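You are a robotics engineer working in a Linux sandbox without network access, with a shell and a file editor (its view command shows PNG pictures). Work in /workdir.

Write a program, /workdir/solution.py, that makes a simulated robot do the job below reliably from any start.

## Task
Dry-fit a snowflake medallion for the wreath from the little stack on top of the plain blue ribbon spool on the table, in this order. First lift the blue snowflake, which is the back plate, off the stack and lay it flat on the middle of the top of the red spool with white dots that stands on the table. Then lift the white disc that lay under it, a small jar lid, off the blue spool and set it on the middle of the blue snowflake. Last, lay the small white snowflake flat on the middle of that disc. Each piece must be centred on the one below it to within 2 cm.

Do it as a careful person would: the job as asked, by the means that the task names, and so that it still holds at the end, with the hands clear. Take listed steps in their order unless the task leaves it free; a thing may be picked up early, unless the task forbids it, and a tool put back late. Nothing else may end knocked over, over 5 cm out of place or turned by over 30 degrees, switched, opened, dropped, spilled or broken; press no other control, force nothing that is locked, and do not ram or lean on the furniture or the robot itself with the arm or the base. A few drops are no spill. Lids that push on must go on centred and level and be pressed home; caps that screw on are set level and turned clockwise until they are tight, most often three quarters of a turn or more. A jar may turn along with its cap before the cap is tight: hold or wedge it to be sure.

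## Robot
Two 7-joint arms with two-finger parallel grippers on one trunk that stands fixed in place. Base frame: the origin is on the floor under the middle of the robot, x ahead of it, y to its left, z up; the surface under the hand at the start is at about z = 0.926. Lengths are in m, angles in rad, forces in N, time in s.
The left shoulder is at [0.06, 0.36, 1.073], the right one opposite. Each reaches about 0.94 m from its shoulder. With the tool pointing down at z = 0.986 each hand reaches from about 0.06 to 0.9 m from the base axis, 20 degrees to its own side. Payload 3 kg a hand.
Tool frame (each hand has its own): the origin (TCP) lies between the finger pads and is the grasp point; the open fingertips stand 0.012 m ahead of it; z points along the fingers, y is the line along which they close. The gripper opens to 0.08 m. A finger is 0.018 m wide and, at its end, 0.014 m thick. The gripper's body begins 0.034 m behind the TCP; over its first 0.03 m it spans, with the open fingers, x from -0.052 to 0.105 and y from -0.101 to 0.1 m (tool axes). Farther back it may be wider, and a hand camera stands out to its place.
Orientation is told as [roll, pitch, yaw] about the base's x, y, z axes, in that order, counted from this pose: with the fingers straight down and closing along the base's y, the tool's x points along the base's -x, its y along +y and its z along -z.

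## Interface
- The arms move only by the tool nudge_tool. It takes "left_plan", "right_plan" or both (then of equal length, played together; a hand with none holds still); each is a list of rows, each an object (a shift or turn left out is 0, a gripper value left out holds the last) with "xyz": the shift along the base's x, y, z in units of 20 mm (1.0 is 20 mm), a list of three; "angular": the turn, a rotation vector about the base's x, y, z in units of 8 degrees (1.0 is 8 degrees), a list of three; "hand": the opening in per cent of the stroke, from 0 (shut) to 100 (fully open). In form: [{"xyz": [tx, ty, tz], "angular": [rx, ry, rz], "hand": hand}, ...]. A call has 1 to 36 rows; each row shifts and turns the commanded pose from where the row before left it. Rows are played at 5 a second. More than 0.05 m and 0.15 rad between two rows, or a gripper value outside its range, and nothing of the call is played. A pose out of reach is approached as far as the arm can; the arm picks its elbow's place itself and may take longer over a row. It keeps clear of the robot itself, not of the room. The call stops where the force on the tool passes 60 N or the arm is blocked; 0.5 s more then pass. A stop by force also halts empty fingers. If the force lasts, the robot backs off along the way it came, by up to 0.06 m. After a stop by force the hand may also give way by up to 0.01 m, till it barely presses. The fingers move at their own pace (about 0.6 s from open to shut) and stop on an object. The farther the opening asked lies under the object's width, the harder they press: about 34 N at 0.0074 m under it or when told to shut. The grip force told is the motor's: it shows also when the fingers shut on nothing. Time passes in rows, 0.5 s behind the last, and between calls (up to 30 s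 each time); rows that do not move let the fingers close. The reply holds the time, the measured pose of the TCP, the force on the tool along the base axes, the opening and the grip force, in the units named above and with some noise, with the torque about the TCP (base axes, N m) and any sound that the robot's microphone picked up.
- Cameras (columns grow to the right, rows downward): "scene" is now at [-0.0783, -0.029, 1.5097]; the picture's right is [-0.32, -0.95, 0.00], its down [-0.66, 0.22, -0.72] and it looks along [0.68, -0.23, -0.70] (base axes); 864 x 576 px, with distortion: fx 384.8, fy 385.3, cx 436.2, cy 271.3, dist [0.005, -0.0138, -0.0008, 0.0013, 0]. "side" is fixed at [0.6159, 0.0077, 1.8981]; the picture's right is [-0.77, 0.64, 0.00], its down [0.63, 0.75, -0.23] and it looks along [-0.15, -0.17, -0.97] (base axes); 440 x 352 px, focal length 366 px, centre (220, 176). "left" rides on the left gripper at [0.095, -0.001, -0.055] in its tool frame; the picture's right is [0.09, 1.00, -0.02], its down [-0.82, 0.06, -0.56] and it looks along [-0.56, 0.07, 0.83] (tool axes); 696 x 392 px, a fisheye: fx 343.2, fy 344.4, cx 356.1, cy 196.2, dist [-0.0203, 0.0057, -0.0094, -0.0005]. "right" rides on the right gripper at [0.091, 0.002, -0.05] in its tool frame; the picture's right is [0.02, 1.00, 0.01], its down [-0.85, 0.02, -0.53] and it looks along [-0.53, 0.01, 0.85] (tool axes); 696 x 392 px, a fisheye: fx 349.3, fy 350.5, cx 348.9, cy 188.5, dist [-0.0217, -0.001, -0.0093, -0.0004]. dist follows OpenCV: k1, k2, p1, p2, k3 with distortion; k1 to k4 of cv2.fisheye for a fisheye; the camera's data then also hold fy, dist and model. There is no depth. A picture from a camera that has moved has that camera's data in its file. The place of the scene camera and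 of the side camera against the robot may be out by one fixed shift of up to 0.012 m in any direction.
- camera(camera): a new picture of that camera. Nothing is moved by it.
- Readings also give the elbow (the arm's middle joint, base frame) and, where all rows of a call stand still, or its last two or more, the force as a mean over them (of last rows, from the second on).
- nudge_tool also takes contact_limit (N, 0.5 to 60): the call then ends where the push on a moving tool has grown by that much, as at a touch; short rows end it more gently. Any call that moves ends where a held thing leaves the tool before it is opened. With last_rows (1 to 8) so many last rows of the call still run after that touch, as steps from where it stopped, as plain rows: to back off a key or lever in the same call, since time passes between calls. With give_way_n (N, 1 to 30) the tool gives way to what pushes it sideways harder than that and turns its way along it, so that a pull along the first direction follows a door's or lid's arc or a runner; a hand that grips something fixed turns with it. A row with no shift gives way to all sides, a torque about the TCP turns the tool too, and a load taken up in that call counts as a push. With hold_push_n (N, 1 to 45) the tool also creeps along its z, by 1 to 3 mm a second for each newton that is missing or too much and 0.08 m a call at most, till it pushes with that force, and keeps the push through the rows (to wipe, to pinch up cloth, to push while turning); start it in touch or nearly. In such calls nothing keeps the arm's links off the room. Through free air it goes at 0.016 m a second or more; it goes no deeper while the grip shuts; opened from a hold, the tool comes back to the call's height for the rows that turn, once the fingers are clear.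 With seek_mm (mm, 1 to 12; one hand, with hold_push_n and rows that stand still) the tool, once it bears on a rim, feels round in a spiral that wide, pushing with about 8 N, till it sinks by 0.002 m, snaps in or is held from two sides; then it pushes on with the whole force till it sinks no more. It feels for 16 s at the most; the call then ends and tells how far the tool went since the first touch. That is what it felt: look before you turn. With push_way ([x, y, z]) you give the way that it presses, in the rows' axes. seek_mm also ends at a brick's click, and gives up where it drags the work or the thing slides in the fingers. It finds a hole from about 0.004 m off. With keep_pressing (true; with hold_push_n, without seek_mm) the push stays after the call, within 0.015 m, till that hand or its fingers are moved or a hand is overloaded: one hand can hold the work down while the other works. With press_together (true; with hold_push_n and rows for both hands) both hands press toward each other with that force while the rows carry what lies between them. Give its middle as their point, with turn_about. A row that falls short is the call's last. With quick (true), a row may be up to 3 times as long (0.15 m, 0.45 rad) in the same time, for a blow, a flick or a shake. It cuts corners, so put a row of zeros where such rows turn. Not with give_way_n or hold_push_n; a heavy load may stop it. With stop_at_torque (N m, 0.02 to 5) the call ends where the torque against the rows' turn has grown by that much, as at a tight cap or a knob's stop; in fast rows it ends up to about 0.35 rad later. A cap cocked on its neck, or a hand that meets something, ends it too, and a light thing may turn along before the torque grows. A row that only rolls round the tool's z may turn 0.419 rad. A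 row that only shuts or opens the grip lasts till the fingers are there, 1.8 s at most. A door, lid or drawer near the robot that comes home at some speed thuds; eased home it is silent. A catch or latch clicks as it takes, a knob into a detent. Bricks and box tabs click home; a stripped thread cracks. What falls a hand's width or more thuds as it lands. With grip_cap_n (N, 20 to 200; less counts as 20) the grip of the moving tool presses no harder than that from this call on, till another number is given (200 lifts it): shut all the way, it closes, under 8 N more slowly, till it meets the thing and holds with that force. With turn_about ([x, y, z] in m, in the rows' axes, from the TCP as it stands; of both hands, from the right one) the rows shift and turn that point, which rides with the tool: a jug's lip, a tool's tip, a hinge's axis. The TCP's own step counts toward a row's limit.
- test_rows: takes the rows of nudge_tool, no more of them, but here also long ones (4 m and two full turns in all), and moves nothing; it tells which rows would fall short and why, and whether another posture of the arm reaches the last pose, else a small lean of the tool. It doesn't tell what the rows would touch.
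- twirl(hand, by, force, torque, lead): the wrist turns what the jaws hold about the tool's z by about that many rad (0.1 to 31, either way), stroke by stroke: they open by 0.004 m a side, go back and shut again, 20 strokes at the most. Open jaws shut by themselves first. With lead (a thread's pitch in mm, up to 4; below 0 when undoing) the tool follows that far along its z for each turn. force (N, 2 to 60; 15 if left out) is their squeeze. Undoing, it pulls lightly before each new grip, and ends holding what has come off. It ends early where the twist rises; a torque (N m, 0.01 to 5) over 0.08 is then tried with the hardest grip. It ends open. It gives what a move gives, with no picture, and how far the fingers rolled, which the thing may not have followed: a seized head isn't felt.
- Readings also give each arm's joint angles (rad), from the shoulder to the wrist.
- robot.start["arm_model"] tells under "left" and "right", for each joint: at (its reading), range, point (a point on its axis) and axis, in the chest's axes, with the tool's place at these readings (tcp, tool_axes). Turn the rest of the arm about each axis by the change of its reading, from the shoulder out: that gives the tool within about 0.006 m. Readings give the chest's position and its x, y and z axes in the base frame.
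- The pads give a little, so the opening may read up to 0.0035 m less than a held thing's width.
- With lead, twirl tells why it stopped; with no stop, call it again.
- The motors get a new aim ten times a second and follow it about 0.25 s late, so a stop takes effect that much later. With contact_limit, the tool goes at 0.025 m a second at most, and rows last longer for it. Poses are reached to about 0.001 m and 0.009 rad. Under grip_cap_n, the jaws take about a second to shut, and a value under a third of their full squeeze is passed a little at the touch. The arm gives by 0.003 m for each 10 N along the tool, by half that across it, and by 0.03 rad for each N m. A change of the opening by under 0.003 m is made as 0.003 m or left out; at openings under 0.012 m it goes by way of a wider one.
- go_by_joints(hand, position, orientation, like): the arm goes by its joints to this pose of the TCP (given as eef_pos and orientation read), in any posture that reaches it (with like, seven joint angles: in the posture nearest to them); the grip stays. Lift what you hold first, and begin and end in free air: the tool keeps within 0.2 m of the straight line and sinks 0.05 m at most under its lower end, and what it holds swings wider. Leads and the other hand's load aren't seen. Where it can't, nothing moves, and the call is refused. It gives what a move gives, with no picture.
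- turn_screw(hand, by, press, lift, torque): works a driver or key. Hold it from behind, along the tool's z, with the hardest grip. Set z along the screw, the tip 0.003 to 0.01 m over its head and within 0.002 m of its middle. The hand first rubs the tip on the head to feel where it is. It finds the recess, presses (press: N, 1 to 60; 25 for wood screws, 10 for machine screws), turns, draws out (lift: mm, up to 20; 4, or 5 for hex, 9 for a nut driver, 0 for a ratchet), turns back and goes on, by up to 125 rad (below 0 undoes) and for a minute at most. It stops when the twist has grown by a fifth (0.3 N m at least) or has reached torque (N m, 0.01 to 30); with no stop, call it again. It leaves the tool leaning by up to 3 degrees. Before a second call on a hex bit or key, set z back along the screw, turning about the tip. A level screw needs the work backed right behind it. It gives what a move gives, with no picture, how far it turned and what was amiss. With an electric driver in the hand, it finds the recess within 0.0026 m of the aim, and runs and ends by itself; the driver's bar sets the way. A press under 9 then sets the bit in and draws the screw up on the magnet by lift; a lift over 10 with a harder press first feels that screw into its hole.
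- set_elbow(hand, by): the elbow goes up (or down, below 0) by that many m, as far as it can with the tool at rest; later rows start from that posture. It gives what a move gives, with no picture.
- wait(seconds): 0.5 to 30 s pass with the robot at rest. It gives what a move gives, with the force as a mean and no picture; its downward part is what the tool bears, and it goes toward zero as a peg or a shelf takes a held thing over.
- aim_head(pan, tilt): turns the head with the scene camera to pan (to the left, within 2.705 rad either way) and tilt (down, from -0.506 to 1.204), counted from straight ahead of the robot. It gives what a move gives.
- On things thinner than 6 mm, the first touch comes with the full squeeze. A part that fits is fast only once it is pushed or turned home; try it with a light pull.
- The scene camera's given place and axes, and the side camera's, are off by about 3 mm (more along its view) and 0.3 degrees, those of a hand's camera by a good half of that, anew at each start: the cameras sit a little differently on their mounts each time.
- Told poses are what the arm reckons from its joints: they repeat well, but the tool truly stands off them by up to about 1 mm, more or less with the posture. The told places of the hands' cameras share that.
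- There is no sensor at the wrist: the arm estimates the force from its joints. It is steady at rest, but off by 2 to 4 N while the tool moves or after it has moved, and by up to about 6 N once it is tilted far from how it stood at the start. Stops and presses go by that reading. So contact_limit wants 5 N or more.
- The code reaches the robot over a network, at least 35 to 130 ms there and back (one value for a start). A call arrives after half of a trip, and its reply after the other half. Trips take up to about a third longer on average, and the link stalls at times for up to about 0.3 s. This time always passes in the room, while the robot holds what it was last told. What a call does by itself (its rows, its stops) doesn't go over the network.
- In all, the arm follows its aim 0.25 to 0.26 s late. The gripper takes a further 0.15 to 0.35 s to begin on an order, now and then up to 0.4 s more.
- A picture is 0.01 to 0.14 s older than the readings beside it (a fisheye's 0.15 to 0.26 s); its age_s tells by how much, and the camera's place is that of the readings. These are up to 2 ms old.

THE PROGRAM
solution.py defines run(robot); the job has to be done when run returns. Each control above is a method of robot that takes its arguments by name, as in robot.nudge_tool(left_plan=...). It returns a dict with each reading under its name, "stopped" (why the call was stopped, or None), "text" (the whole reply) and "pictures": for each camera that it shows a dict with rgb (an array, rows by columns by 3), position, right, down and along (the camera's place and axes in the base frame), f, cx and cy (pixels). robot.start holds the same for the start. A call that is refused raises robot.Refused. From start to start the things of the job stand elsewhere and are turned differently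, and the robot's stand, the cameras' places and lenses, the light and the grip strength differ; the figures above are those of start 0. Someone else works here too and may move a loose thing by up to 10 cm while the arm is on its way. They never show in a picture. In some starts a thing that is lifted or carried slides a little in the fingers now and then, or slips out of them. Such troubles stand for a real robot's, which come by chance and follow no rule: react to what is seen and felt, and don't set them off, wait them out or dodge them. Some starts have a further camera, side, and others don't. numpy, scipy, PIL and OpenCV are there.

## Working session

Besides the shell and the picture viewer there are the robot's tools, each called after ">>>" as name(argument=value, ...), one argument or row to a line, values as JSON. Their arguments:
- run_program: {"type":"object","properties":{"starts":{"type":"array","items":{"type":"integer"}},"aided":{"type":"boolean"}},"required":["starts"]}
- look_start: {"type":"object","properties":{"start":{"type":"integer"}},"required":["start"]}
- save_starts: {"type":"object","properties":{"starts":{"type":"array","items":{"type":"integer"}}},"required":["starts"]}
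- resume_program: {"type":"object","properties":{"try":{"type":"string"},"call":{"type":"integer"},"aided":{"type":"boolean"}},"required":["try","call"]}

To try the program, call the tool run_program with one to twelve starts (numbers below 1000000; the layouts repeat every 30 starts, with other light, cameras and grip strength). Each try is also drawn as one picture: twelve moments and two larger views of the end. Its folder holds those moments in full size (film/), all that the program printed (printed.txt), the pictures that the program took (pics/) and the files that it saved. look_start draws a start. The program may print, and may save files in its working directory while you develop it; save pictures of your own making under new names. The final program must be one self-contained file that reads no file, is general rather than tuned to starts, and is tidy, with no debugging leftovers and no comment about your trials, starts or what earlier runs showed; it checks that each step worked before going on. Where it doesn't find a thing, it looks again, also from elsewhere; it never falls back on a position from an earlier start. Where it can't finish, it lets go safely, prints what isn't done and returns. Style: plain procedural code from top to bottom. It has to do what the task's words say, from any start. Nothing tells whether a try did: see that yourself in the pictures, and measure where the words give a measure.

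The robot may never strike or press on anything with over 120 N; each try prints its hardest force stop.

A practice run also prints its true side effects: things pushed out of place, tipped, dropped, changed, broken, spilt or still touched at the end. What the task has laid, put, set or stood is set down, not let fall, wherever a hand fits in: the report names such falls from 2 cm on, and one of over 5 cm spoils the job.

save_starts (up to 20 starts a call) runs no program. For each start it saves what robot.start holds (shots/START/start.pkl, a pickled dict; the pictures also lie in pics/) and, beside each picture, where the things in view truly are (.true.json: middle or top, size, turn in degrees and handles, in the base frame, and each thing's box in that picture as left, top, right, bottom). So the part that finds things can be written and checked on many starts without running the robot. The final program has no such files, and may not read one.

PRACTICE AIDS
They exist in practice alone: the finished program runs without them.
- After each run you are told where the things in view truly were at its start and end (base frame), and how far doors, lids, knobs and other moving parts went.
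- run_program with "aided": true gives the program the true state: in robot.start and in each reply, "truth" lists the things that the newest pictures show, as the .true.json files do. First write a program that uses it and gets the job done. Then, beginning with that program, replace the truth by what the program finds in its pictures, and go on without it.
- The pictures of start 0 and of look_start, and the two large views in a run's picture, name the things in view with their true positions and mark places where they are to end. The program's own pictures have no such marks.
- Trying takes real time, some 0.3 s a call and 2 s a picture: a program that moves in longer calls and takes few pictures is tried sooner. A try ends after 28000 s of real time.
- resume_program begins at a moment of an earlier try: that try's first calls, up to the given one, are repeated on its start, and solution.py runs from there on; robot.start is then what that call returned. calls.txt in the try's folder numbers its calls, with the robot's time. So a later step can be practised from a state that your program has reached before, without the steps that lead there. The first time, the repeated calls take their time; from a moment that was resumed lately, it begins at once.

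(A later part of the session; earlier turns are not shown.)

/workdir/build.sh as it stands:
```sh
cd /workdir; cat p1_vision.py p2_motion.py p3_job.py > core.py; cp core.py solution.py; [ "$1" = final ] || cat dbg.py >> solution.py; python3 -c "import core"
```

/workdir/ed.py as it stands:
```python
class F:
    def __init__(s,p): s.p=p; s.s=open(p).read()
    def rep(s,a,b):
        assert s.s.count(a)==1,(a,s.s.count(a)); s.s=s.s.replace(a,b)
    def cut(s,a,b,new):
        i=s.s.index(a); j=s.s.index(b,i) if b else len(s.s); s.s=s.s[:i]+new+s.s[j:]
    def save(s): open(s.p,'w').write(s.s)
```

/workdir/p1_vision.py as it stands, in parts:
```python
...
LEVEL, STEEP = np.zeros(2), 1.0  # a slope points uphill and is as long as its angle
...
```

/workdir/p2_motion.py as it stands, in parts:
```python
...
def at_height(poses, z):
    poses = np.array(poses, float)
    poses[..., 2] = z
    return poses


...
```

```bash
cd /workdir && cat p3_job.py
```

```text
# ---------------------------------------------------------------- looking

def picture(job, hand):
    view = dict(job["robot"].camera(camera=hand)["pictures"][hand])
    pose = pose_of(job, hand)
    view["position"] = view["position"] + job["mount error"][hand] @ tool_axes(pose)
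    view["free"] = free_pixels(view, pose[:3], tool_axes(pose), job["now"][hand + "_opening"], job["held"])
    view["white"], view["hand"] = job["white"].get(hand), hand
    return view


def survey(job):
    """Sweep both cameras over the table; find its level, the spools and what stands in the way."""
    if "room" in job:
        park(job)
    views = {hand: [] for hand in SIDE}
    for stop in range(-1, 9):
        starts = {hand: pose_of(job, hand) for hand in SIDE}
        if stop < 0:
            goals = {hand: np.array([min(p[0], 0.55), p[1], job["high"], p[3], p[4]]) for hand, p in starts.items()}
        else:
            goals = {hand: np.array([0.5, side * 0.29 + 0.06 * (stop - 4), job["high"], side * 1.3, 0.45])
                     for hand, side in SIDE.items()}
        count = max(steps(starts[hand], goals[hand], 0.03) for hand in SIDE)
        if not follow(job, {hand: np.linspace(starts[hand], goals[hand], count + 1)[1:] for hand in SIDE}):
            raise Stuck("the hands were stopped over the table: %s" % job["now"]["stopped"])
        for hand in SIDE if stop >= 0 else ():
            views[hand].append(picture(job, hand))
    job["hand"] = "right"
    for hand in SIDE:
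        pixels = np.vstack([view["rgb"][view["free"] > 0][::20] for view in views[hand]]) + 4.0
        darkest = pixels.min(1)
        job["white"][hand] = np.median(pixels[darkest >= np.percentile(darkest, 85)], 0)
        job["glare"][hand] = min(3.0, 25 * np.mean(darkest > 250))
        for view in views[hand]:
            view["white"] = job["white"][hand]
    clouds = [stereo_points(a, b) for hand in SIDE for a, b in zip(views[hand], views[hand][1:])]
    job["table"], job["sweep"], job["views"] = table_level(clouds), views, []
    job["floor"] = job["table"]
    everything = views["left"] + views["right"]
    rims = search(everything, "spool", (0.3, -0.5), (0.92, 0.45), job["table"] + np.arange(0.052, 0.09, 0.006),
                  np.arange(*RADII["spool"], 0.002), 0.0025, count=4)
    for name in SPOOLS:
        for rim in rims:
            if rim["score"] > 0.4 and looks_like(everything, rim, name, ()):
                if apart(job["things"].setdefault(name, rim)["at"], rim["at"]) > 0.008:
                    job["things"][name] = rim
                break
    heights = height_map(clouds, job["table"], spools_of(job))
    solid = (heights[..., None] > (np.arange(70) + 0.5) * CELL) & (heights[..., None] > 0.03)
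    solid[-1, 0, 0] = True
    job["room"] = (ndimage.distance_transform_edt(~solid) - 0.5) * CELL


def viewpoints(job, hand, aim, distance, slope):
    """Poses whose camera has the aim in view, the camera's places, and what the poses cost."""
    place, axes = job["mount"][hand]
    ways = np.vstack([[0, 0], grid((0.22, 0.44, 0.66), np.arange(12) * np.pi / 6)])
    yaws = bearing(job, hand, aim) + SIDE[hand] * np.arange(-3.4, 1.9, 0.4)
    index, distances, yaw, lean = grid(range(len(ways)), (distance, 1.25 * distance), yaws,
                                       (-0.2, 0, 0.2, 0.4, 0.6)).T
    slant, turn = ways[index.astype(int)].T
    ways = np.stack([np.sin(slant) * np.cos(turn), np.sin(slant) * np.sin(turn), np.cos(slant)], -1)
    eyes = aim + ways * distances[:, None]
    poses = np.c_[eyes, yaw, lean]
    poses[:, :3] -= place @ tool_axes(poses)
    right, down, _ = np.einsum("nij,nj->in", axes @ tool_axes(poses), -ways)
    framed = (np.abs(right) < 0.4) & (down > -0.24) & (down < 0.06)
    cost = (3 * (1 - ways @ tipping(slope)[2]) + right ** 2 + 2 * (distances / distance - 1))[framed]
    poses, eyes = poses[framed], eyes[framed]
    gap, work, strain = clearance(job, hand, poses)
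    cost += discomfort(gap - 0.01, strain) + np.where(work < 0.015, np.inf, 0)
    ring = aim + 0.03 * np.array([(np.cos(a), np.sin(a), 0) for a in np.arange(8) * np.pi / 4]) @ tipping(slope)
    cost += 4 * behind_spools(eyes[:, None], ring[None], spools_of(job)).mean(1)
    sight = aim + (eyes - aim)[:, None] * np.linspace(0.3, 1, 8)[:, None]
    cost += 3 * (room(job, sight).min(1) < 0.025)
    return poses, eyes, cost


def calibrate(job, hand):
    """Find how a camera truly sits on its bracket: turned about itself, it must see a spool at the same spot."""
    options = []
    for spool in spools_of(job):
        poses, eyes, cost = viewpoints(job, hand, spool["at"], NEAR, LEVEL)
        first, second = np.nonzero((eyes[:, None] == eyes).all(-1))
        turn = np.abs(poses[first, 3] - poses[second, 3])
        total = (cost[first] + cost[second] + np.where(np.abs(turn - 2.4) < 1.3, 0.5 * (turn - 2.4) ** 2, np.inf)
                 + 0.1 * np.abs(poses[first, 3] - pose_of(job, hand)[3]))
        best = np.argmin(total)
        options.append((total[best], spool, poses[[first[best], second[best]]]))
    for cost, spool, poses in sorted(options, key=lambda option: option[0]):
        rims = []
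        for pose in poses if np.isfinite(cost) else ():
            travel(job, hand, pose)
            views = [picture(job, hand)]
            rim = search(views, "spool", spool["at"] - 0.015, spool["at"] + 0.015, [spool["at"][2]],
                         spool["radius"] + np.arange(-0.003, 0.004, 0.001), 0.001)[0]
            rims.append(refine(views, rim, (), "xyr"))
        if rims and min(rim["score"] for rim in rims) > FAINT_FIT and apart(rims[0]["at"], rims[1]["at"]) < 0.015:
            before, after = tool_axes(poses)[..., :2]
            job["mount error"][hand] = np.linalg.pinv((after - before).T) @ (rims[0]["at"] - rims[1]["at"])[:2]
            return


def view_pair(job, hand, aim, distance, slope, shunned):
    """Two poses whose cameras see the aim from different directions, and what they cost."""
    poses, eyes, cost = viewpoints(job, hand, aim, distance, slope)
    cost += job["glare"][hand] / 2
    for view in shunned:
        cost += 0.6 * (np.linalg.norm(eyes - view["position"], axis=1) < 0.05) + 0.12 * (view["hand"] == hand)
    first = np.argmin(cost + 0.1 * np.abs(poses[:, 3] - pose_of(job, hand)[3]))
    alike = unit(eyes - aim) @ unit(eyes[first] - aim) > np.cos(0.4)
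    further = cost + 0.3 * np.abs(poses[:, 3] - poses[first, 3]) + np.where(alike, np.inf, 0)
    second = np.argmin(further)
    return cost[first] + further[second], hand, poses[[first, second]]


def look(job, aim, distance, slope, shunned):
    """Take two pictures of a place, and note it if they show a spool somewhere new."""
    for shorter in (1, 0.75):
        cost, hand, poses = min((view_pair(job, hand, aim, shorter * distance, slope, shunned) for hand in SIDE),
                                key=lambda option: option[0] + 0.8 * (option[1] != job["hand"]))
        if np.isfinite(cost):
            break
    else:
        return []
    views = []
    for pose in poses:
        travel(job, hand, pose)
        views.append(picture(job, hand))
    for name in SPOOLS:
        if name in job["things"]:
            spool = job["things"][name]
            rim = search(views, "spool", spool["at"] - 0.13, spool["at"] + 0.13, [spool["at"][2]],
                         [spool["radius"]], 0.002)[0]
            if rim["score"] > 0.5 and apart(rim["at"], spool["at"]) > 0.008 and looks_like(views, rim, name, ()):
                spool["at"] = rim["at"]
    job["views"], job["aim"] = (views if distance == NEAR else []), aim
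    return views


def radii_of(job, name):
    if name in job["radius"]:
        return [job["radius"][name]]
    low, high = RADII[SHAPE[name]]
    return np.linspace(low, high, 7)


def levels_of(job, name):
    """The heights at which a thing's top may lie."""
    if name in SPOOLS:
        return job["table"] + np.arange(0.05, 0.092, 0.005)
    return np.arange(job["table"] - 0.005, job["things"]["red spool"]["at"][2] + STACK_HEIGHT + 0.003, 0.005)


def detect(job, views, name, aim, reach, slope):
    """The named thing as two pictures show it within reach of the aim and at about that slope, or None."""
    views = facing(views, aim, slope)
    if not views:
        return None
    shape, spools = SHAPE[name], spools_of(job)
    known = job["things"].get(name)

    def convincing(thing, share):
        # Straight from above, a spool shows no colour and only a faint rim.
        if shape == "spool" and known and np.linalg.norm(thing["at"] - known["at"]) < 0.015:
            return thing["score"] > share * FAINT_FIT
        return thing["score"] > share * GOOD_FIT[shape] and looks_like(views, thing, name, spools)

    levels = aim[2] + np.arange(-5, 6) * 0.004 if slope.any() else levels_of(job, name)
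    found = search(views, shape, aim - reach, aim + reach, levels, radii_of(job, name),
                   0.002 if shape == "spool" else 0.0012, spools, 2, slope)
    found = [thing for thing in found if convincing(thing, 0.5)]
    fits = []
    for thing in found[:3]:
        thing = refine(views, thing, spools, "xyzrw")
        tilted = refine(views, thing, spools, "xyzrwab") if shape != "spool" else thing
        if np.linalg.norm(tilted["slope"]) > 0.12 and tilted["score"] > thing["score"] + 0.03:
            thing = tilted
        radii = radii_of(job, name)
        if 0.93 * min(radii) < thing["radius"] < 1.07 * max(radii) and convincing(thing, 1):
            fits.append(thing)
    return max(fits, key=lambda thing: thing["score"] + 0.2 * thing["shown_by"], default=None)


def sweep_hints(job, name):
    """Places at which the pictures of the last sweep may show the thing, the likeliest first."""
    if name in SPOOLS:
        return [job["things"][name]["at"]] if name in job["things"] else []
    spools, shape = spools_of(job), SHAPE[name]
    top = THICKNESS[shape] * np.mean(RADII[shape])
    radii = radii_of(job, name)[::2]
    found = []
    for views in job["sweep"].values():
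        middle = np.mean([view["position"][1] for view in views])
        places = search(views, shape, (0.25, max(-0.5, middle - 0.4)), (0.88, min(0.45, middle + 0.4)),
                        job["table"] + top + np.array([-0.003, 0.006]), radii, 0.0018, spools, count=6)
        for spool in spools:
            places += search(views, shape, spool["at"] - 0.04, spool["at"] + 0.04,
                             spool["at"][2] + top + np.array([0, 0.012]), radii, 0.0018, spools)
        for thing in places:
            nearest = sorted(views, key=lambda view: apart(view["position"], thing["at"]))[:3]
            if looks_like(nearest, thing, name, spools):
                found.append(thing)
    hints = []
    for thing in sorted(found, key=lambda thing: -thing["score"]):
        if all(apart(thing["at"], hint) > 0.05 for hint in hints):
            hints.append(thing["at"])
    return hints[:3]


def leaning_hints(job, name):
    """Where and how the pictures of the last sweep may show a piece leaning against a spool."""
    spools, found = spools_of(job), []
    for spool, turn, sweep in itertools.product(spools, np.arange(16) * np.pi / 8, job["sweep"].values()):
        outward = np.array([np.cos(turn), np.sin(turn), 0])
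        aim, slope = at_height(spool["at"] + outward * (spool["radius"] + 0.018), job["table"] + 0.032), -STEEP * outward[:2]
        views = facing(sweep, aim, slope)
        if len(views) > 1:
            thing = search(views, SHAPE[name], aim - 0.02, aim + 0.02, aim[2] + np.arange(-2, 3) * 0.005,
                           radii_of(job, name)[::2], 0.0015, spools, 1, slope)[0]
            if looks_like(views, thing, name, spools):
                found.append(thing)
    return sorted(found, key=lambda thing: -thing["score"])[:2]


def hinted_places(job, name):
    yield from ((hint, NEAR, LEVEL) for hint in sweep_hints(job, name))
    if name in PIECES:
        yield from ((hint["at"], NEAR, hint["slope"]) for hint in leaning_hints(job, name))


def places_to_look(job, name):
    """Aims, distances and slopes at which to look for a thing: where it was, around there, all over the table."""
    if name in job["things"]:
        last = job["things"][name]["at"]
        yield from [(last, NEAR, job["things"][name]["slope"]), (last, FAR, LEVEL)]
    else:
        last = np.array([0.6, 0.0, job["table"]])
        if name == "blue snowflake" and "blue spool" in job["things"]:
            last = job["things"]["blue spool"]["at"]
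            yield last, NEAR, LEVEL
        yield from hinted_places(job, name)
    yield last, NEAR, LEVEL
    for shift in ((0, -0.11), (0, 0.11), (-0.11, 0), (0.11, 0)):
        yield np.array([*(last[:2] + shift), job["table"]]), FAR, LEVEL
    survey(job)
    yield from hinted_places(job, name)


def locate(job, name):
    """Find a thing and measure it from close by."""
    shunned = []
    for aim, distance, slope in places_to_look(job, name):
        for _ in range(3):
            fresh = job["views"] and not shunned and np.linalg.norm(job["aim"] - aim) < 0.03
            views = job["views"] if fresh else look(job, aim, distance, slope, shunned)
            shunned += views
            thing = detect(job, views, name, aim, 0.6 * distance, slope)
            if thing is None:
                break
            if distance == NEAR and thing["shown_by"] == 2 and apart(thing["at"], aim) < 0.035:
                job["things"][name] = thing
                job["radius"].setdefault(name, thing["radius"])
                return thing
            aim, distance, slope = thing["at"], NEAR, thing["slope"] * (np.linalg.norm(thing["slope"]) > 0.3)
    raise Stuck("the %s is nowhere to be seen" % name)


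def check_place(job, hand, name):
    """Raise if a new picture doesn't show a thing where it was measured, unless it was measured there twice."""
    thing, spools, views = job["things"][name], spools_of(job), [picture(job, hand)]
    here = refine(views, thing, spools, "xyw")
    if not here["shown_by"] or (name in job["doubted"] and apart(thing["at"], job["doubted"][name]) < 0.004):
        return
    nearby = search(views, thing["shape"], thing["at"] - 0.02, thing["at"] + 0.02, [thing["at"][2]],
                    [thing["radius"]], 0.001, spools)[0]
    nearby = refine(views, thing | {"at": nearby["at"], "yaw": nearby["yaw"]}, spools, "xyw")
    best = nearby if nearby["score"] > here["score"] + 0.12 else here
    if best["score"] < CONFIRMING_FIT or apart(best["at"], thing["at"]) > 0.007:
        job["doubted"][name] = thing["at"]
        raise Stuck("the %s isn't seen where it was measured" % name)


# ---------------------------------------------------------------- picking and placing

def thickness(thing):
    return THICKNESS[thing["shape"]] * thing["radius"]


def seat(job, name):
    """The middle of the face on which a piece is to lie."""
    below = [job["things"][other] for other in PIECES[:PIECES.index(name)]]
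    spool = job["things"]["red spool"]
    off_centre = below[-1]["off centre"] if below else np.zeros(2)
    return spool["at"] + [*off_centre, sum(map(thickness, below))]


def hovering(job, poses):
    """The poses raised until the fingers, and what they hold, are clear of the stacks."""
    z = poses[..., 2] + 0.035
    for spool in spools_of(job):
        over = spool["at"][2] + STACK_HEIGHT + 0.034
        z = np.where(apart(poses, spool["at"]) < spool["radius"] + 0.13, np.maximum(z, over), z)
    return at_height(poses, z)


def column_cost(job, hand, poses):
    """The discomfort of coming straight down to each pose."""
    low, high = clearance(job, hand, poses), clearance(job, hand, hovering(job, poses))
    return discomfort(np.minimum(low[0], high[0]), np.maximum(low[2], high[2]))


def grasp_options(job, hand, piece):
    """Poses in which the hand can grip the piece by its edge, and their costs."""
    flake = piece["shape"] == "flake"
    ahead = bearing(job, hand, piece["at"])
    yaws = ahead + wrap(piece["yaw"] - ahead, np.pi / 3) + SIDE[hand] * np.radians(np.arange(-240, 150, 5))
    by_the_tips = [-piece["radius"] / 2, piece["radius"] / 2] if flake else []
    yaw, lean, aside = grid(yaws, LEANS, [-0.005, -0.0025, 0, 0.0025, 0.005] + by_the_tips).T
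    poses = np.c_[np.zeros((len(yaw), 3)), yaw, lean]
    axes = tool_axes(poses)
    tip = tipping(piece["slope"])
    level_x = -np.stack([np.cos(yaw), np.sin(yaw), 0 * yaw], -1)
    skew = lean - level_x[:, :2] @ piece["slope"]
    corner = 0.008 * np.abs(np.sin(skew))
    depth = thickness(piece) + 0.003 + corner if flake else np.minimum(thickness(piece) - 0.003 - corner, 0.008)
    along = TIP - (depth - thickness(piece) / 2) / np.maximum(np.cos(skew), 0.7)
    middle = piece["at"] - tip[2] * thickness(piece) / 2
    poses[:, :3] = middle + level_x @ tip * aside[:, None] - axes[:, 2] * along[:, None]
    cost = column_cost(job, hand, poses) + 1.25 * (lean ** 2 + skew ** 2) + 0.03 * np.abs(yaw - ahead)
    cost += np.where(np.abs(aside) > 0.01, 7, 60 * np.abs(aside))
    cost += 20 * (axes[:, 1, :2] @ piece["slope"]) ** 2 + 0.3 * (lean < -0.15)
    if flake:
        cost += 12 * wrap(yaw - piece["yaw"], np.pi / 3) ** 2
    for margin, weight in ((-0.001, 700), (0.002, 120), (0.006, 40)):
        bite = depth - np.maximum(lowest(job, hand, poses, margin) + 0.0007 - poses[:, 2], 0) - corner * flake
        cost += weight * np.clip((0.005 if flake else 0.007) - bite, 0, 0.008) * (1 if flake else 0.5)
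        if margin < 0:
            cost += 10 * (bite < 0.001)
    for failed in job["failed grasps"]:
        cost += 0.7 * ((apart(poses, failed) < 0.01) & (np.abs(poses[:, 3:] - failed[3:]).max(1) < 0.3))
    return poses, cost


def release_option(job, hand, name, grasp, piece):
    """The best pose for setting a piece, gripped in that way, level on its seat, and its cost."""
    in_hand = tool_axes(grasp) @ (piece["at"] - grasp[:3]) * [1, 0, 1]
    level_lean = grasp[4] + piece["slope"] @ [np.cos(grasp[3]), np.sin(grasp[3])]
    top = seat(job, name) + UP * thickness(piece)
    turn, tilt = grid(np.radians(np.arange(-330, 331, 10)), (-0.3, -0.2, -0.1, 0, 0.1, 0.2, 0.3)).T
    poses = np.c_[np.zeros((len(turn), 3)), grasp[3] + turn, level_lean + tilt]
    poses[:, :3] = top - in_hand @ tool_axes(poses) + np.outer(piece["radius"] * np.abs(tilt), UP)
    drop = np.maximum(lowest(job, hand, poses, 0.004) - poses[:, 2], 0)
    cost = column_cost(job, hand, poses) + 0.08 * np.abs(turn) + 12 * np.abs(tilt) + 40 * drop + 5 * (drop > 0.012)
    return poses[np.argmin(cost)], cost.min()


def plan_grasp(job, name):
    """The hand and the grasp that serve best both for lifting the piece and for setting it down."""
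    piece, plans = job["things"][name], []
    underside = piece["at"][2] - thickness(piece)
    job["floor"] = underside if underside < job["table"] + 0.004 else job["table"]
    for hand in SIDE:
        poses, cost = grasp_options(job, hand, piece)
        for lean in LEANS:
            best = np.argmin(np.where(poses[:, 4] == lean, cost, np.inf))
            total = cost[best] + release_option(job, hand, name, poses[best], piece)[1]
            plans.append((total + 0.2 * (hand != job["hand"]) + 0.1 * job["glare"][hand], hand, poses[best]))
    total, hand, grasp = min(plans, key=lambda plan: plan[0])
    if not np.isfinite(total):
        raise Stuck("no hand can take the %s to the red spool" % name)
    return hand, grasp


def pick(job, name):
    """Grip a piece and lift it clear. Returns the hand and the pose in which it gripped."""
    piece = job["things"][name]
    hand, grasp = plan_grasp(job, name)
    hover = hovering(job, grasp)
    travel(job, hand, hover)
    job["views"] = []
    check_place(job, hand, name)

    flake = piece["shape"] == "flake"
    ground = lowest(job, hand, grasp[None], -0.001)[0]
    to_touch = ground > grasp[2] - 0.003 * flake
    goal = at_height(grasp, ground - (0.012 if flake else 0.005)) if to_touch else grasp
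    early = max(ground, grasp[2]) + 0.005
    if lower(job, hand, goal, early) and flake and pose_of(job, hand)[2] < early:
        # Nearer to the snowflake the fingers may get further down, as beside the edge of a mat.
        set_opening(job, hand, 1.8 * piece["radius"])
        lower(job, hand, goal, early)
    gripped = pose_of(job, hand)
    least = (1.4 if flake else 1.7) * piece["radius"]
    closed = gripped[2] < early + 0.002 and set_opening(job, hand, least, then=0)
    width = job["now"][hand + "_opening"]
    if not (closed and least < width < 2 * piece["radius"] + 0.005):
        job["failed grasps"].append(grasp)
        raise Stuck("the fingers didn't close on the %s" % name)
    job["held"], job["width"] = name, width
    slide(job, hand, hover)
    check_load(job, hand)
    return hand, gripped


def place(job, name, hand, gripped):
    """Bring the piece down to its seat, see that the spool is still there, and let go.

    The piece isn't pressed on the stack: it could spring out of the grip and kick the spool away.
    """
    piece = job["things"][name]
    release, cost = release_option(job, hand, name, gripped, piece)
    if not np.isfinite(cost):
        raise Stuck("the red spool is out of the %s hand's reach" % hand)
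    travel(job, hand, hovering(job, release))
    if abs(job["now"][hand + "_opening"] - job["width"]) > 0.012:
        raise Stuck("the %s has turned in the fingers" % name)
    rest = max(release[2] + RELEASE_GAP, lowest(job, hand, release[None], 0.0)[0] + 0.001)
    if lower(job, hand, at_height(release, rest), rest + 0.004):
        slide(job, hand, at_height(release, pose_of(job, hand)[2] + 0.0012))
    check_place(job, hand, "red spool")
    let_go(job, hand)
    expect(job, name, seat(job, name) + UP * thickness(piece))


def stays_behind(job, hand):
    """Lift the open fingers a little, and tell whether the piece between them keeps to the ground or the hand."""
    pose = pose_of(job, hand)
    before = picture(job, hand)
    slide(job, hand, at_height(pose, pose[2] + 0.012))
    after = picture(job, hand)

    def likeness(depth, rise):
        plane = level_grid(pose - 0.028, pose + 0.028, pose[2] - depth, 0.0005)
        (first, seen_first), (second, seen_second) = edge_field(before, plane, ()), edge_field(after, plane + rise, ())
        first, second = first * seen_second, second * seen_first
        return np.vdot(first, second).real / (np.linalg.norm(first) * np.linalg.norm(second) + 1e-9)

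    stayed = max(likeness(depth, 0) for depth in np.arange(0.002, 0.017, 0.002))
    came_along = likeness(0.008, after["position"] - before["position"])
    job["dbg"] = (stayed, came_along, before, after, pose)
    return stayed > came_along + 0.1


def rub_off(job, hand, pose, rock):
    """Press a piece that hangs on an open finger against its seat, and rock the hand."""
    lower(job, hand, at_height(pose, pose[2] - RELEASE_GAP - 0.006), pose[2] + 0.002)
    poses = pose_of(job, hand) + np.outer([0, rock], [0, 0, 0, 0, 1])
    ground = lowest(job, hand, poses, 0.004)
    poses[:, 2] += 0.001 + ground - ground[0]
    gap, _, strain = clearance(job, hand, poses)
    if np.isfinite(discomfort(gap, strain)[1]):
        follow(job, {hand: between(poses[[0, 1, 1, 1, 0]], 0.005)}, contact_limit=12)


def let_go(job, hand):
    """Open the fingers, see that no piece hangs on them, and lift them clear."""
    was_held, job["held"], job["views"] = job["held"], None, []
    pose = pose_of(job, hand)
    set_opening(job, hand, max(job["now"][hand + "_opening"] + 0.009, 0.05))
    for rock in (0.4, -0.4, 0.5, -0.5, 0.6) if was_held else ():
        if stays_behind(job, hand):
            break
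        rub_off(job, hand, pose, rock)
    if clearance(job, hand, pose[None])[1][0] < 0.008:
        slide(job, hand, hovering(job, pose))
    set_opening(job, hand, STROKE)


def put_aside(job):
    """Set the held piece down on a free part of the table."""
    hand, name = job["hand"], job["held"]
    now = pose_of(job, hand)
    slide(job, hand, hovering(job, at_height(now, now[2] - 0.03)))
    x, y, turn = grid(np.arange(0.42, 0.7, 0.02), np.arange(-0.2, 0.21, 0.02), (-1, -0.5, 0, 0.5, 1)).T
    poses = np.c_[x, y, np.full(len(x), job["table"] + TIP), now[3] + turn, np.full(len(x), now[4])]
    cost = column_cost(job, hand, poses) + apart(poses, now) + 2 * np.abs(y) + 0.1 * np.abs(turn)
    for other, thing in job["things"].items():
        cost += 5 * (other != name) * (apart(poses, thing["at"]) < thing["radius"] + 0.12)
    spot = poses[np.argmin(cost)]
    travel(job, hand, hovering(job, spot))
    lower(job, hand, at_height(spot, spot[2] - 0.012), spot[2] + 0.012)
    expect(job, name, at_height(spot, job["table"])[:3])
    let_go(job, hand)


def recover(job):
    """After a failed step: leave the hand open, empty and in free air."""
    try:
        if job["held"]:
            put_aside(job)
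    except Stuck as trouble:
        print("While setting it aside:", trouble)
        if job["held"]:
            pose = pose_of(job, job["hand"])
            follow(job, {job["hand"]: between([pose, at_height(pose, job["table"])], 0.004)}, contact_limit=8)
            expect(job, job["held"], pose_of(job, job["hand"])[:3])
    if job["hand"]:
        let_go(job, job["hand"])


# ---------------------------------------------------------------- the job

def lies_on_seat(job, name, tolerance):
    """Measure a piece and tell whether it lies level on the middle of its seat."""
    piece = locate(job, name)
    if apart(piece["at"], job["things"]["red spool"]["at"]) > 0.06:
        return False
    spool = locate(job, "red spool")
    piece["off centre"] = (piece["at"] - spool["at"])[:2]
    miss = piece["at"] - UP * thickness(piece) - seat(job, name)
    return np.linalg.norm(miss[:2]) < tolerance and abs(miss[2]) < 0.007 and np.linalg.norm(piece["slope"]) < 0.2


def transfer(job, name, tries):
    """Take a piece to its seat and tell whether it is seen to lie there. tries counts the earlier attempts."""
    piece = locate(job, name)
    if "lid" not in job["things"]:
        expect(job, "lid", piece["at"])  # it starts under the first piece
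    spool = locate(job, "red spool") if tries else job["things"]["red spool"]
    covers_seat = apart(piece["at"], spool["at"]) < 0.06
    if tries and job["done"] and not covers_seat and not lies_on_seat(job, PIECES[job["done"] - 1], BARELY_CENTRED):
        job["done"] -= 1
        raise Stuck("the %s has left its seat" % PIECES[job["done"]])
    hand, gripped = pick(job, name)
    if covers_seat and tries % 3 == 2:
        put_aside(job)  # so that the next attempt sees what lies under it
        return False
    place(job, name, hand, gripped)
    return lies_on_seat(job, name, CENTRED if tries < 3 else BARELY_CENTRED)


def stack(job):
    """Bring the pieces to their seats in their order, each again until it is seen to lie there."""
    tries = dict.fromkeys(PIECES, 0)
    while job["done"] < len(PIECES) and max(tries.values()) < 12:
        name = PIECES[job["done"]]
        try:
            if transfer(job, name, tries[name]):
                job["done"] += 1
        except Stuck as trouble:
            print("Trying again:", trouble)
            recover(job)
        tries[name] += 1


def begin(robot):
    """What the program knows at the start."""
    now = robot.start
    job = {"robot": robot, "now": now, "hand": None, "held": None, "things": {}, "radius": {},
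           "white": {}, "glare": {},
           "shoulder": {}, "twist range": {}, "mount": {}, "failed grasps": [], "doubted": {},
           "mount error": {hand: np.zeros(3) for hand in SIDE}, "done": 0,
           "high": min(1.38, np.mean([now[hand + "_eef_pos"][2] for hand in SIDE]) + 0.16)}
    for hand in SIDE:
        arm, camera = now["arm_model"][hand], now["pictures"][hand]
        job["shoulder"][hand] = np.add(now["chest position"], arm["point"][1])
        job["twist range"][hand] = arm["range"][6]
        axes = Rotation.from_euler("xyz", now[hand + "_orientation"]).as_matrix() * [-1, 1, -1]
        job["mount"][hand] = ((camera["position"] - np.array(now[hand + "_eef_pos"])) @ axes,
                              np.array([camera["right"], camera["down"], camera["along"]]) @ axes)
    return job


def run(robot):
    job = begin(robot)
    try:
        survey(job)
        for hand in ("right", "left"):
            calibrate(job, hand)
        for name in SPOOLS:
            locate(job, name)
        stack(job)
    except Stuck as trouble:
        print("Stopped:", trouble)
    try:
        if job["held"]:
            recover(job)
        park(job)
    except Stuck as trouble:
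        print("The hand isn't parked:", trouble)
    waiting = PIECES[job["done"]:]
    print("Not done: " + ", ".join(waiting) + " not in place." if waiting else "The medallion is stacked.")
```

```bash
cd /workdir && cat dbg.py && cat summ.py && cat show.py && python3 - <<'E'
from ed import F
f=F('p3_job.py')
f.rep("""        aim, slope = at_height(spool["at"] + outward * (spool["radius"] + 0.018), job["table"] + 0.032), -STEEP * outward[:2]
""","""        aim = at_height(spool["at"] + outward * (spool["radius"] + 0.018), job["table"] + 0.032)
        slope = -STEEP * outward[:2]
""")
f.save()
E
bash build.sh
```

```text
# ---- debug wrappers (not part of the final program)
import pickle as _pk, time as _tm
_N={"red spool":"spare dotted ribbon spool","blue spool":"spare plain ribbon spool","blue snowflake":"blue snowflake ornament","lid":"white jar lid","white snowflake":"white snowflake ornament"}
_T={}; _LOG=[]; _F=open('log.txt','w')
def _p(*a): print(*a,file=_F,flush=True)
def _r(x,n=3): return np.round(np.asarray(x,float),n).tolist()
def _wrap(name,after):
    f=globals()[name]
    def g(*a,**k):
        try: r=f(*a,**k)
        except Stuck as e:
            _p('  !!',name,e); raise
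        after(r,*a,**k); return r
    globals()[name]=g
class _Spy:
    def __init__(s,r): s._r=r; s.start=r.start; s.Refused=r.Refused; s.note(r.start)
    def note(s,x):
        for t in x.get('truth') or []: _T[t['name']]=t
        return x
    def __getattr__(s,n):
        def f(**k):
            x=s.note(getattr(s._r,n)(**k))
            for l in x['text'].split('\n'):
                if 'sound' in l or 'heard' in l or 'thud' in l: _p('  SOUND',x.get('time_s'),l)
            if x.get('stopped') and 'as much as was asked' not in x['stopped']: _p('  STOP',x.get('time_s'),x['stopped'])
            return x
        return f
def _err(name,t):
    T=_T.get(_N[name])
    if not T or t is None: return ''
    return 'ERR',_r((t['at']-[*T['centre'][:2],T['centre'][2]+T['size'][2]/2])*1000,1),_r(t['radius']*1000-T['size'][0]*500,1),'tilt',T['tilt']
def _det(r,job,views,name,aim,reach,slope):
    _LOG.append(('detect',name,views,aim,reach,_pk.loads(_pk.dumps({k:job[k] for k in('things','radius','table')})),dict(_T)))
    _p(job['now']['time_s'],'detect#%d'%(len(_LOG)-1),name,job['hand'],'aim',_r(aim),None if r is None else (_r(r['at'],4),'r',_r(r['radius'],4),'sc',_r(r['score'],2),r['shown_by'],'slope',_r(r['slope'],2)),*_err(name,r))
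_wrap('detect',_det)
_V=[None]; _R=[]
_wrap('picture',lambda r,job,hand:_V.__setitem__(0,r))
_wrap('refine',lambda r,*a:(_R.append(r),len(_R)>4 and _R.pop(0)))
_cp=check_place
def check_place(job,hand,name):
    thing=dict(job['things'][name]); _R.clear()
    try: _cp(job,hand,name)
    finally:
        _LOG.append(('shift',thing,_V[0],0.02,_pk.loads(_pk.dumps({k:job[k] for k in('things','radius','table')})),dict(_T)))
        _p('   shift#%d'%(len(_LOG)-1),name,'held' if job['held'] else '',[(_r((x['at']-thing['at'])[:2]*1000,1),_r(x['score'],2)) for x in _R])
def _sv(r,job):
    _LOG.append(('survey',job['sweep'],job['table'],dict(_T)))
    _p(job['now']['time_s'],'survey table',_r(job['table'],4),[(n,_r(t['at']),_r(t['score'],2)) for n,t in job['things'].items()])
_wrap('survey',_sv)
_wrap('calibrate',lambda r,job,hand:_p(job['now']['time_s'],'CAL',hand,_r(job['mount error'][hand]*1000,1)))
_wrap('sweep_hints',lambda r,job,name:_p('   hints',name,_r(r)))
_wrap('leaning_hints',lambda r,job,name:_p('   leaning',name,[(_r(t['at']),_r(t['slope'],2),_r(t['score'],2)) for t in r]))
_wrap('plan_grasp',lambda r,job,name:_p(job['now']['time_s'],'PLAN',name,r[0],_r(r[1]),'gap/work/strain',_r(np.ravel(clearance(job,r[0],r[1][None])))))
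_wrap('lower',lambda r,job,hand,goal,early:_p('   lower',r,'z',_r(pose_of(job,hand),4),'z-expected mm',_r((pose_of(job,hand)[2]-early+0.005)*1000,1),'F',job['now'][hand+'_ft_force'],'gap',_r(clearance(job,hand,goal[None])[0])))
_wrap('set_opening',lambda r,job,hand,w,then=None:_p('   grip',job['now'][hand+'_opening'],job['now'][hand+'_grip_force'],'z',_r(pose_of(job,hand)[2],4)) if then==0 else None)
def _tv(r,job,hand,goal):
    S=job['shoulder'][hand]; W=posture(job,hand,goal[None])[0][0]; d=np.linalg.norm(W-S); a=(W-S)/d; b=unit(UP-a*a[2])
    t=(d*d+UPPER_ARM**2-FOREARM**2)/(2*d); E=S+a*t+b*np.sqrt(max(0,UPPER_ARM**2-t*t)); e=np.linalg.norm(E-job['now'][hand+'_elbow'])
    if e>0.08: _p('   elbow off',_r(e),_r(goal,2),_r(job['now'][hand+'_joint angles'],2))
_wrap('travel',_tv)
def _sb(r,job,hand):
    d=job.get('dbg')
    if d: _LOG.append(('stay',None,d[2:4],d[4]))
    _p('   stays#%d'%(len(_LOG)-1),r,_r(d[:2],2) if d else '')
_wrap('stays_behind',_sb)
for _n in('transfer','put_aside'): _wrap(_n,lambda *a,**k:None)
_run=run
def run(robot):
    t=_tm.time()
    try: _run(_Spy(robot))
    finally:
        _p('real',round(_tm.time()-t),'cpu',round(_tm.process_time()))
        _pk.dump(_LOG,open('log.pkl','wb'))
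import glob,sys,re,numpy as np
for r in sorted(glob.glob('runs/%s_*'%sys.argv[1]),key=lambda r:int(r.split('start')[1])):
    t=open(r+'/log.txt').read()
    E=np.array([eval(m) for m in re.findall(r'ERR (\[[^\]]*\])',t)]) if 'ERR' in t else np.zeros((1,3))
    sc={}
    for n,s in re.findall(r"detect#\d+ (.*?) (?:left|right) aim.*'sc', ([\d.]+)",t): sc[n]=min(sc.get(n,1),float(s))
    gaps=[float(g) for g in re.findall(r'gap \[([-\d.]+)\]',t)]
    print(r[5:],'rms',np.round(np.sqrt((E**2).mean(0)),1),'max',np.abs(E).max(0),'CAL',re.findall(r'CAL \w+ (.*)',t),'plans',t.count('PLAN'),'None',len(re.findall(r'detect#.*None',t)),'minsc',list(sc.values()),'gap',min(gaps,default=None))
    for l in t.split('\n'):
        if re.search('SOUND|STOP|!!',l): print('      ',l[:150])
import sys,pickle,numpy as np,cv2
import core
def load(run): return pickle.load(open('runs/%s/log.pkl'%run,'rb'))
def imgs(L,ids):
    out=[]
    for i in ids:
        e=L[i]
        vs=e[2] if e[0]=='detect' else [e[2]]
        for v in vs:
            im=v['rgb'].copy(); im[v['free']==0]=(im[v['free']==0]*0.7+np.array([0,40,0])).astype(np.uint8)
            cv2.putText(im,'#%d'%i,(5,20),0,0.7,(255,255,0),2); out.append(im)
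    return out
def sheet(ims,cols,path):
    while len(ims)%cols: ims.append(ims[0]*0)
    cv2.imwrite(path,np.vstack([np.hstack(ims[i:i+cols]) for i in range(0,len(ims),cols)])[...,::-1])
if __name__=='__main__':
    ims=[]
    for a in sys.argv[1:]:
        run,ids=a.split(':'); ims+=imgs(load(run),[int(i) for i in ids.split(',')])
    sheet(ims,2,'/tmp/s.png')
```

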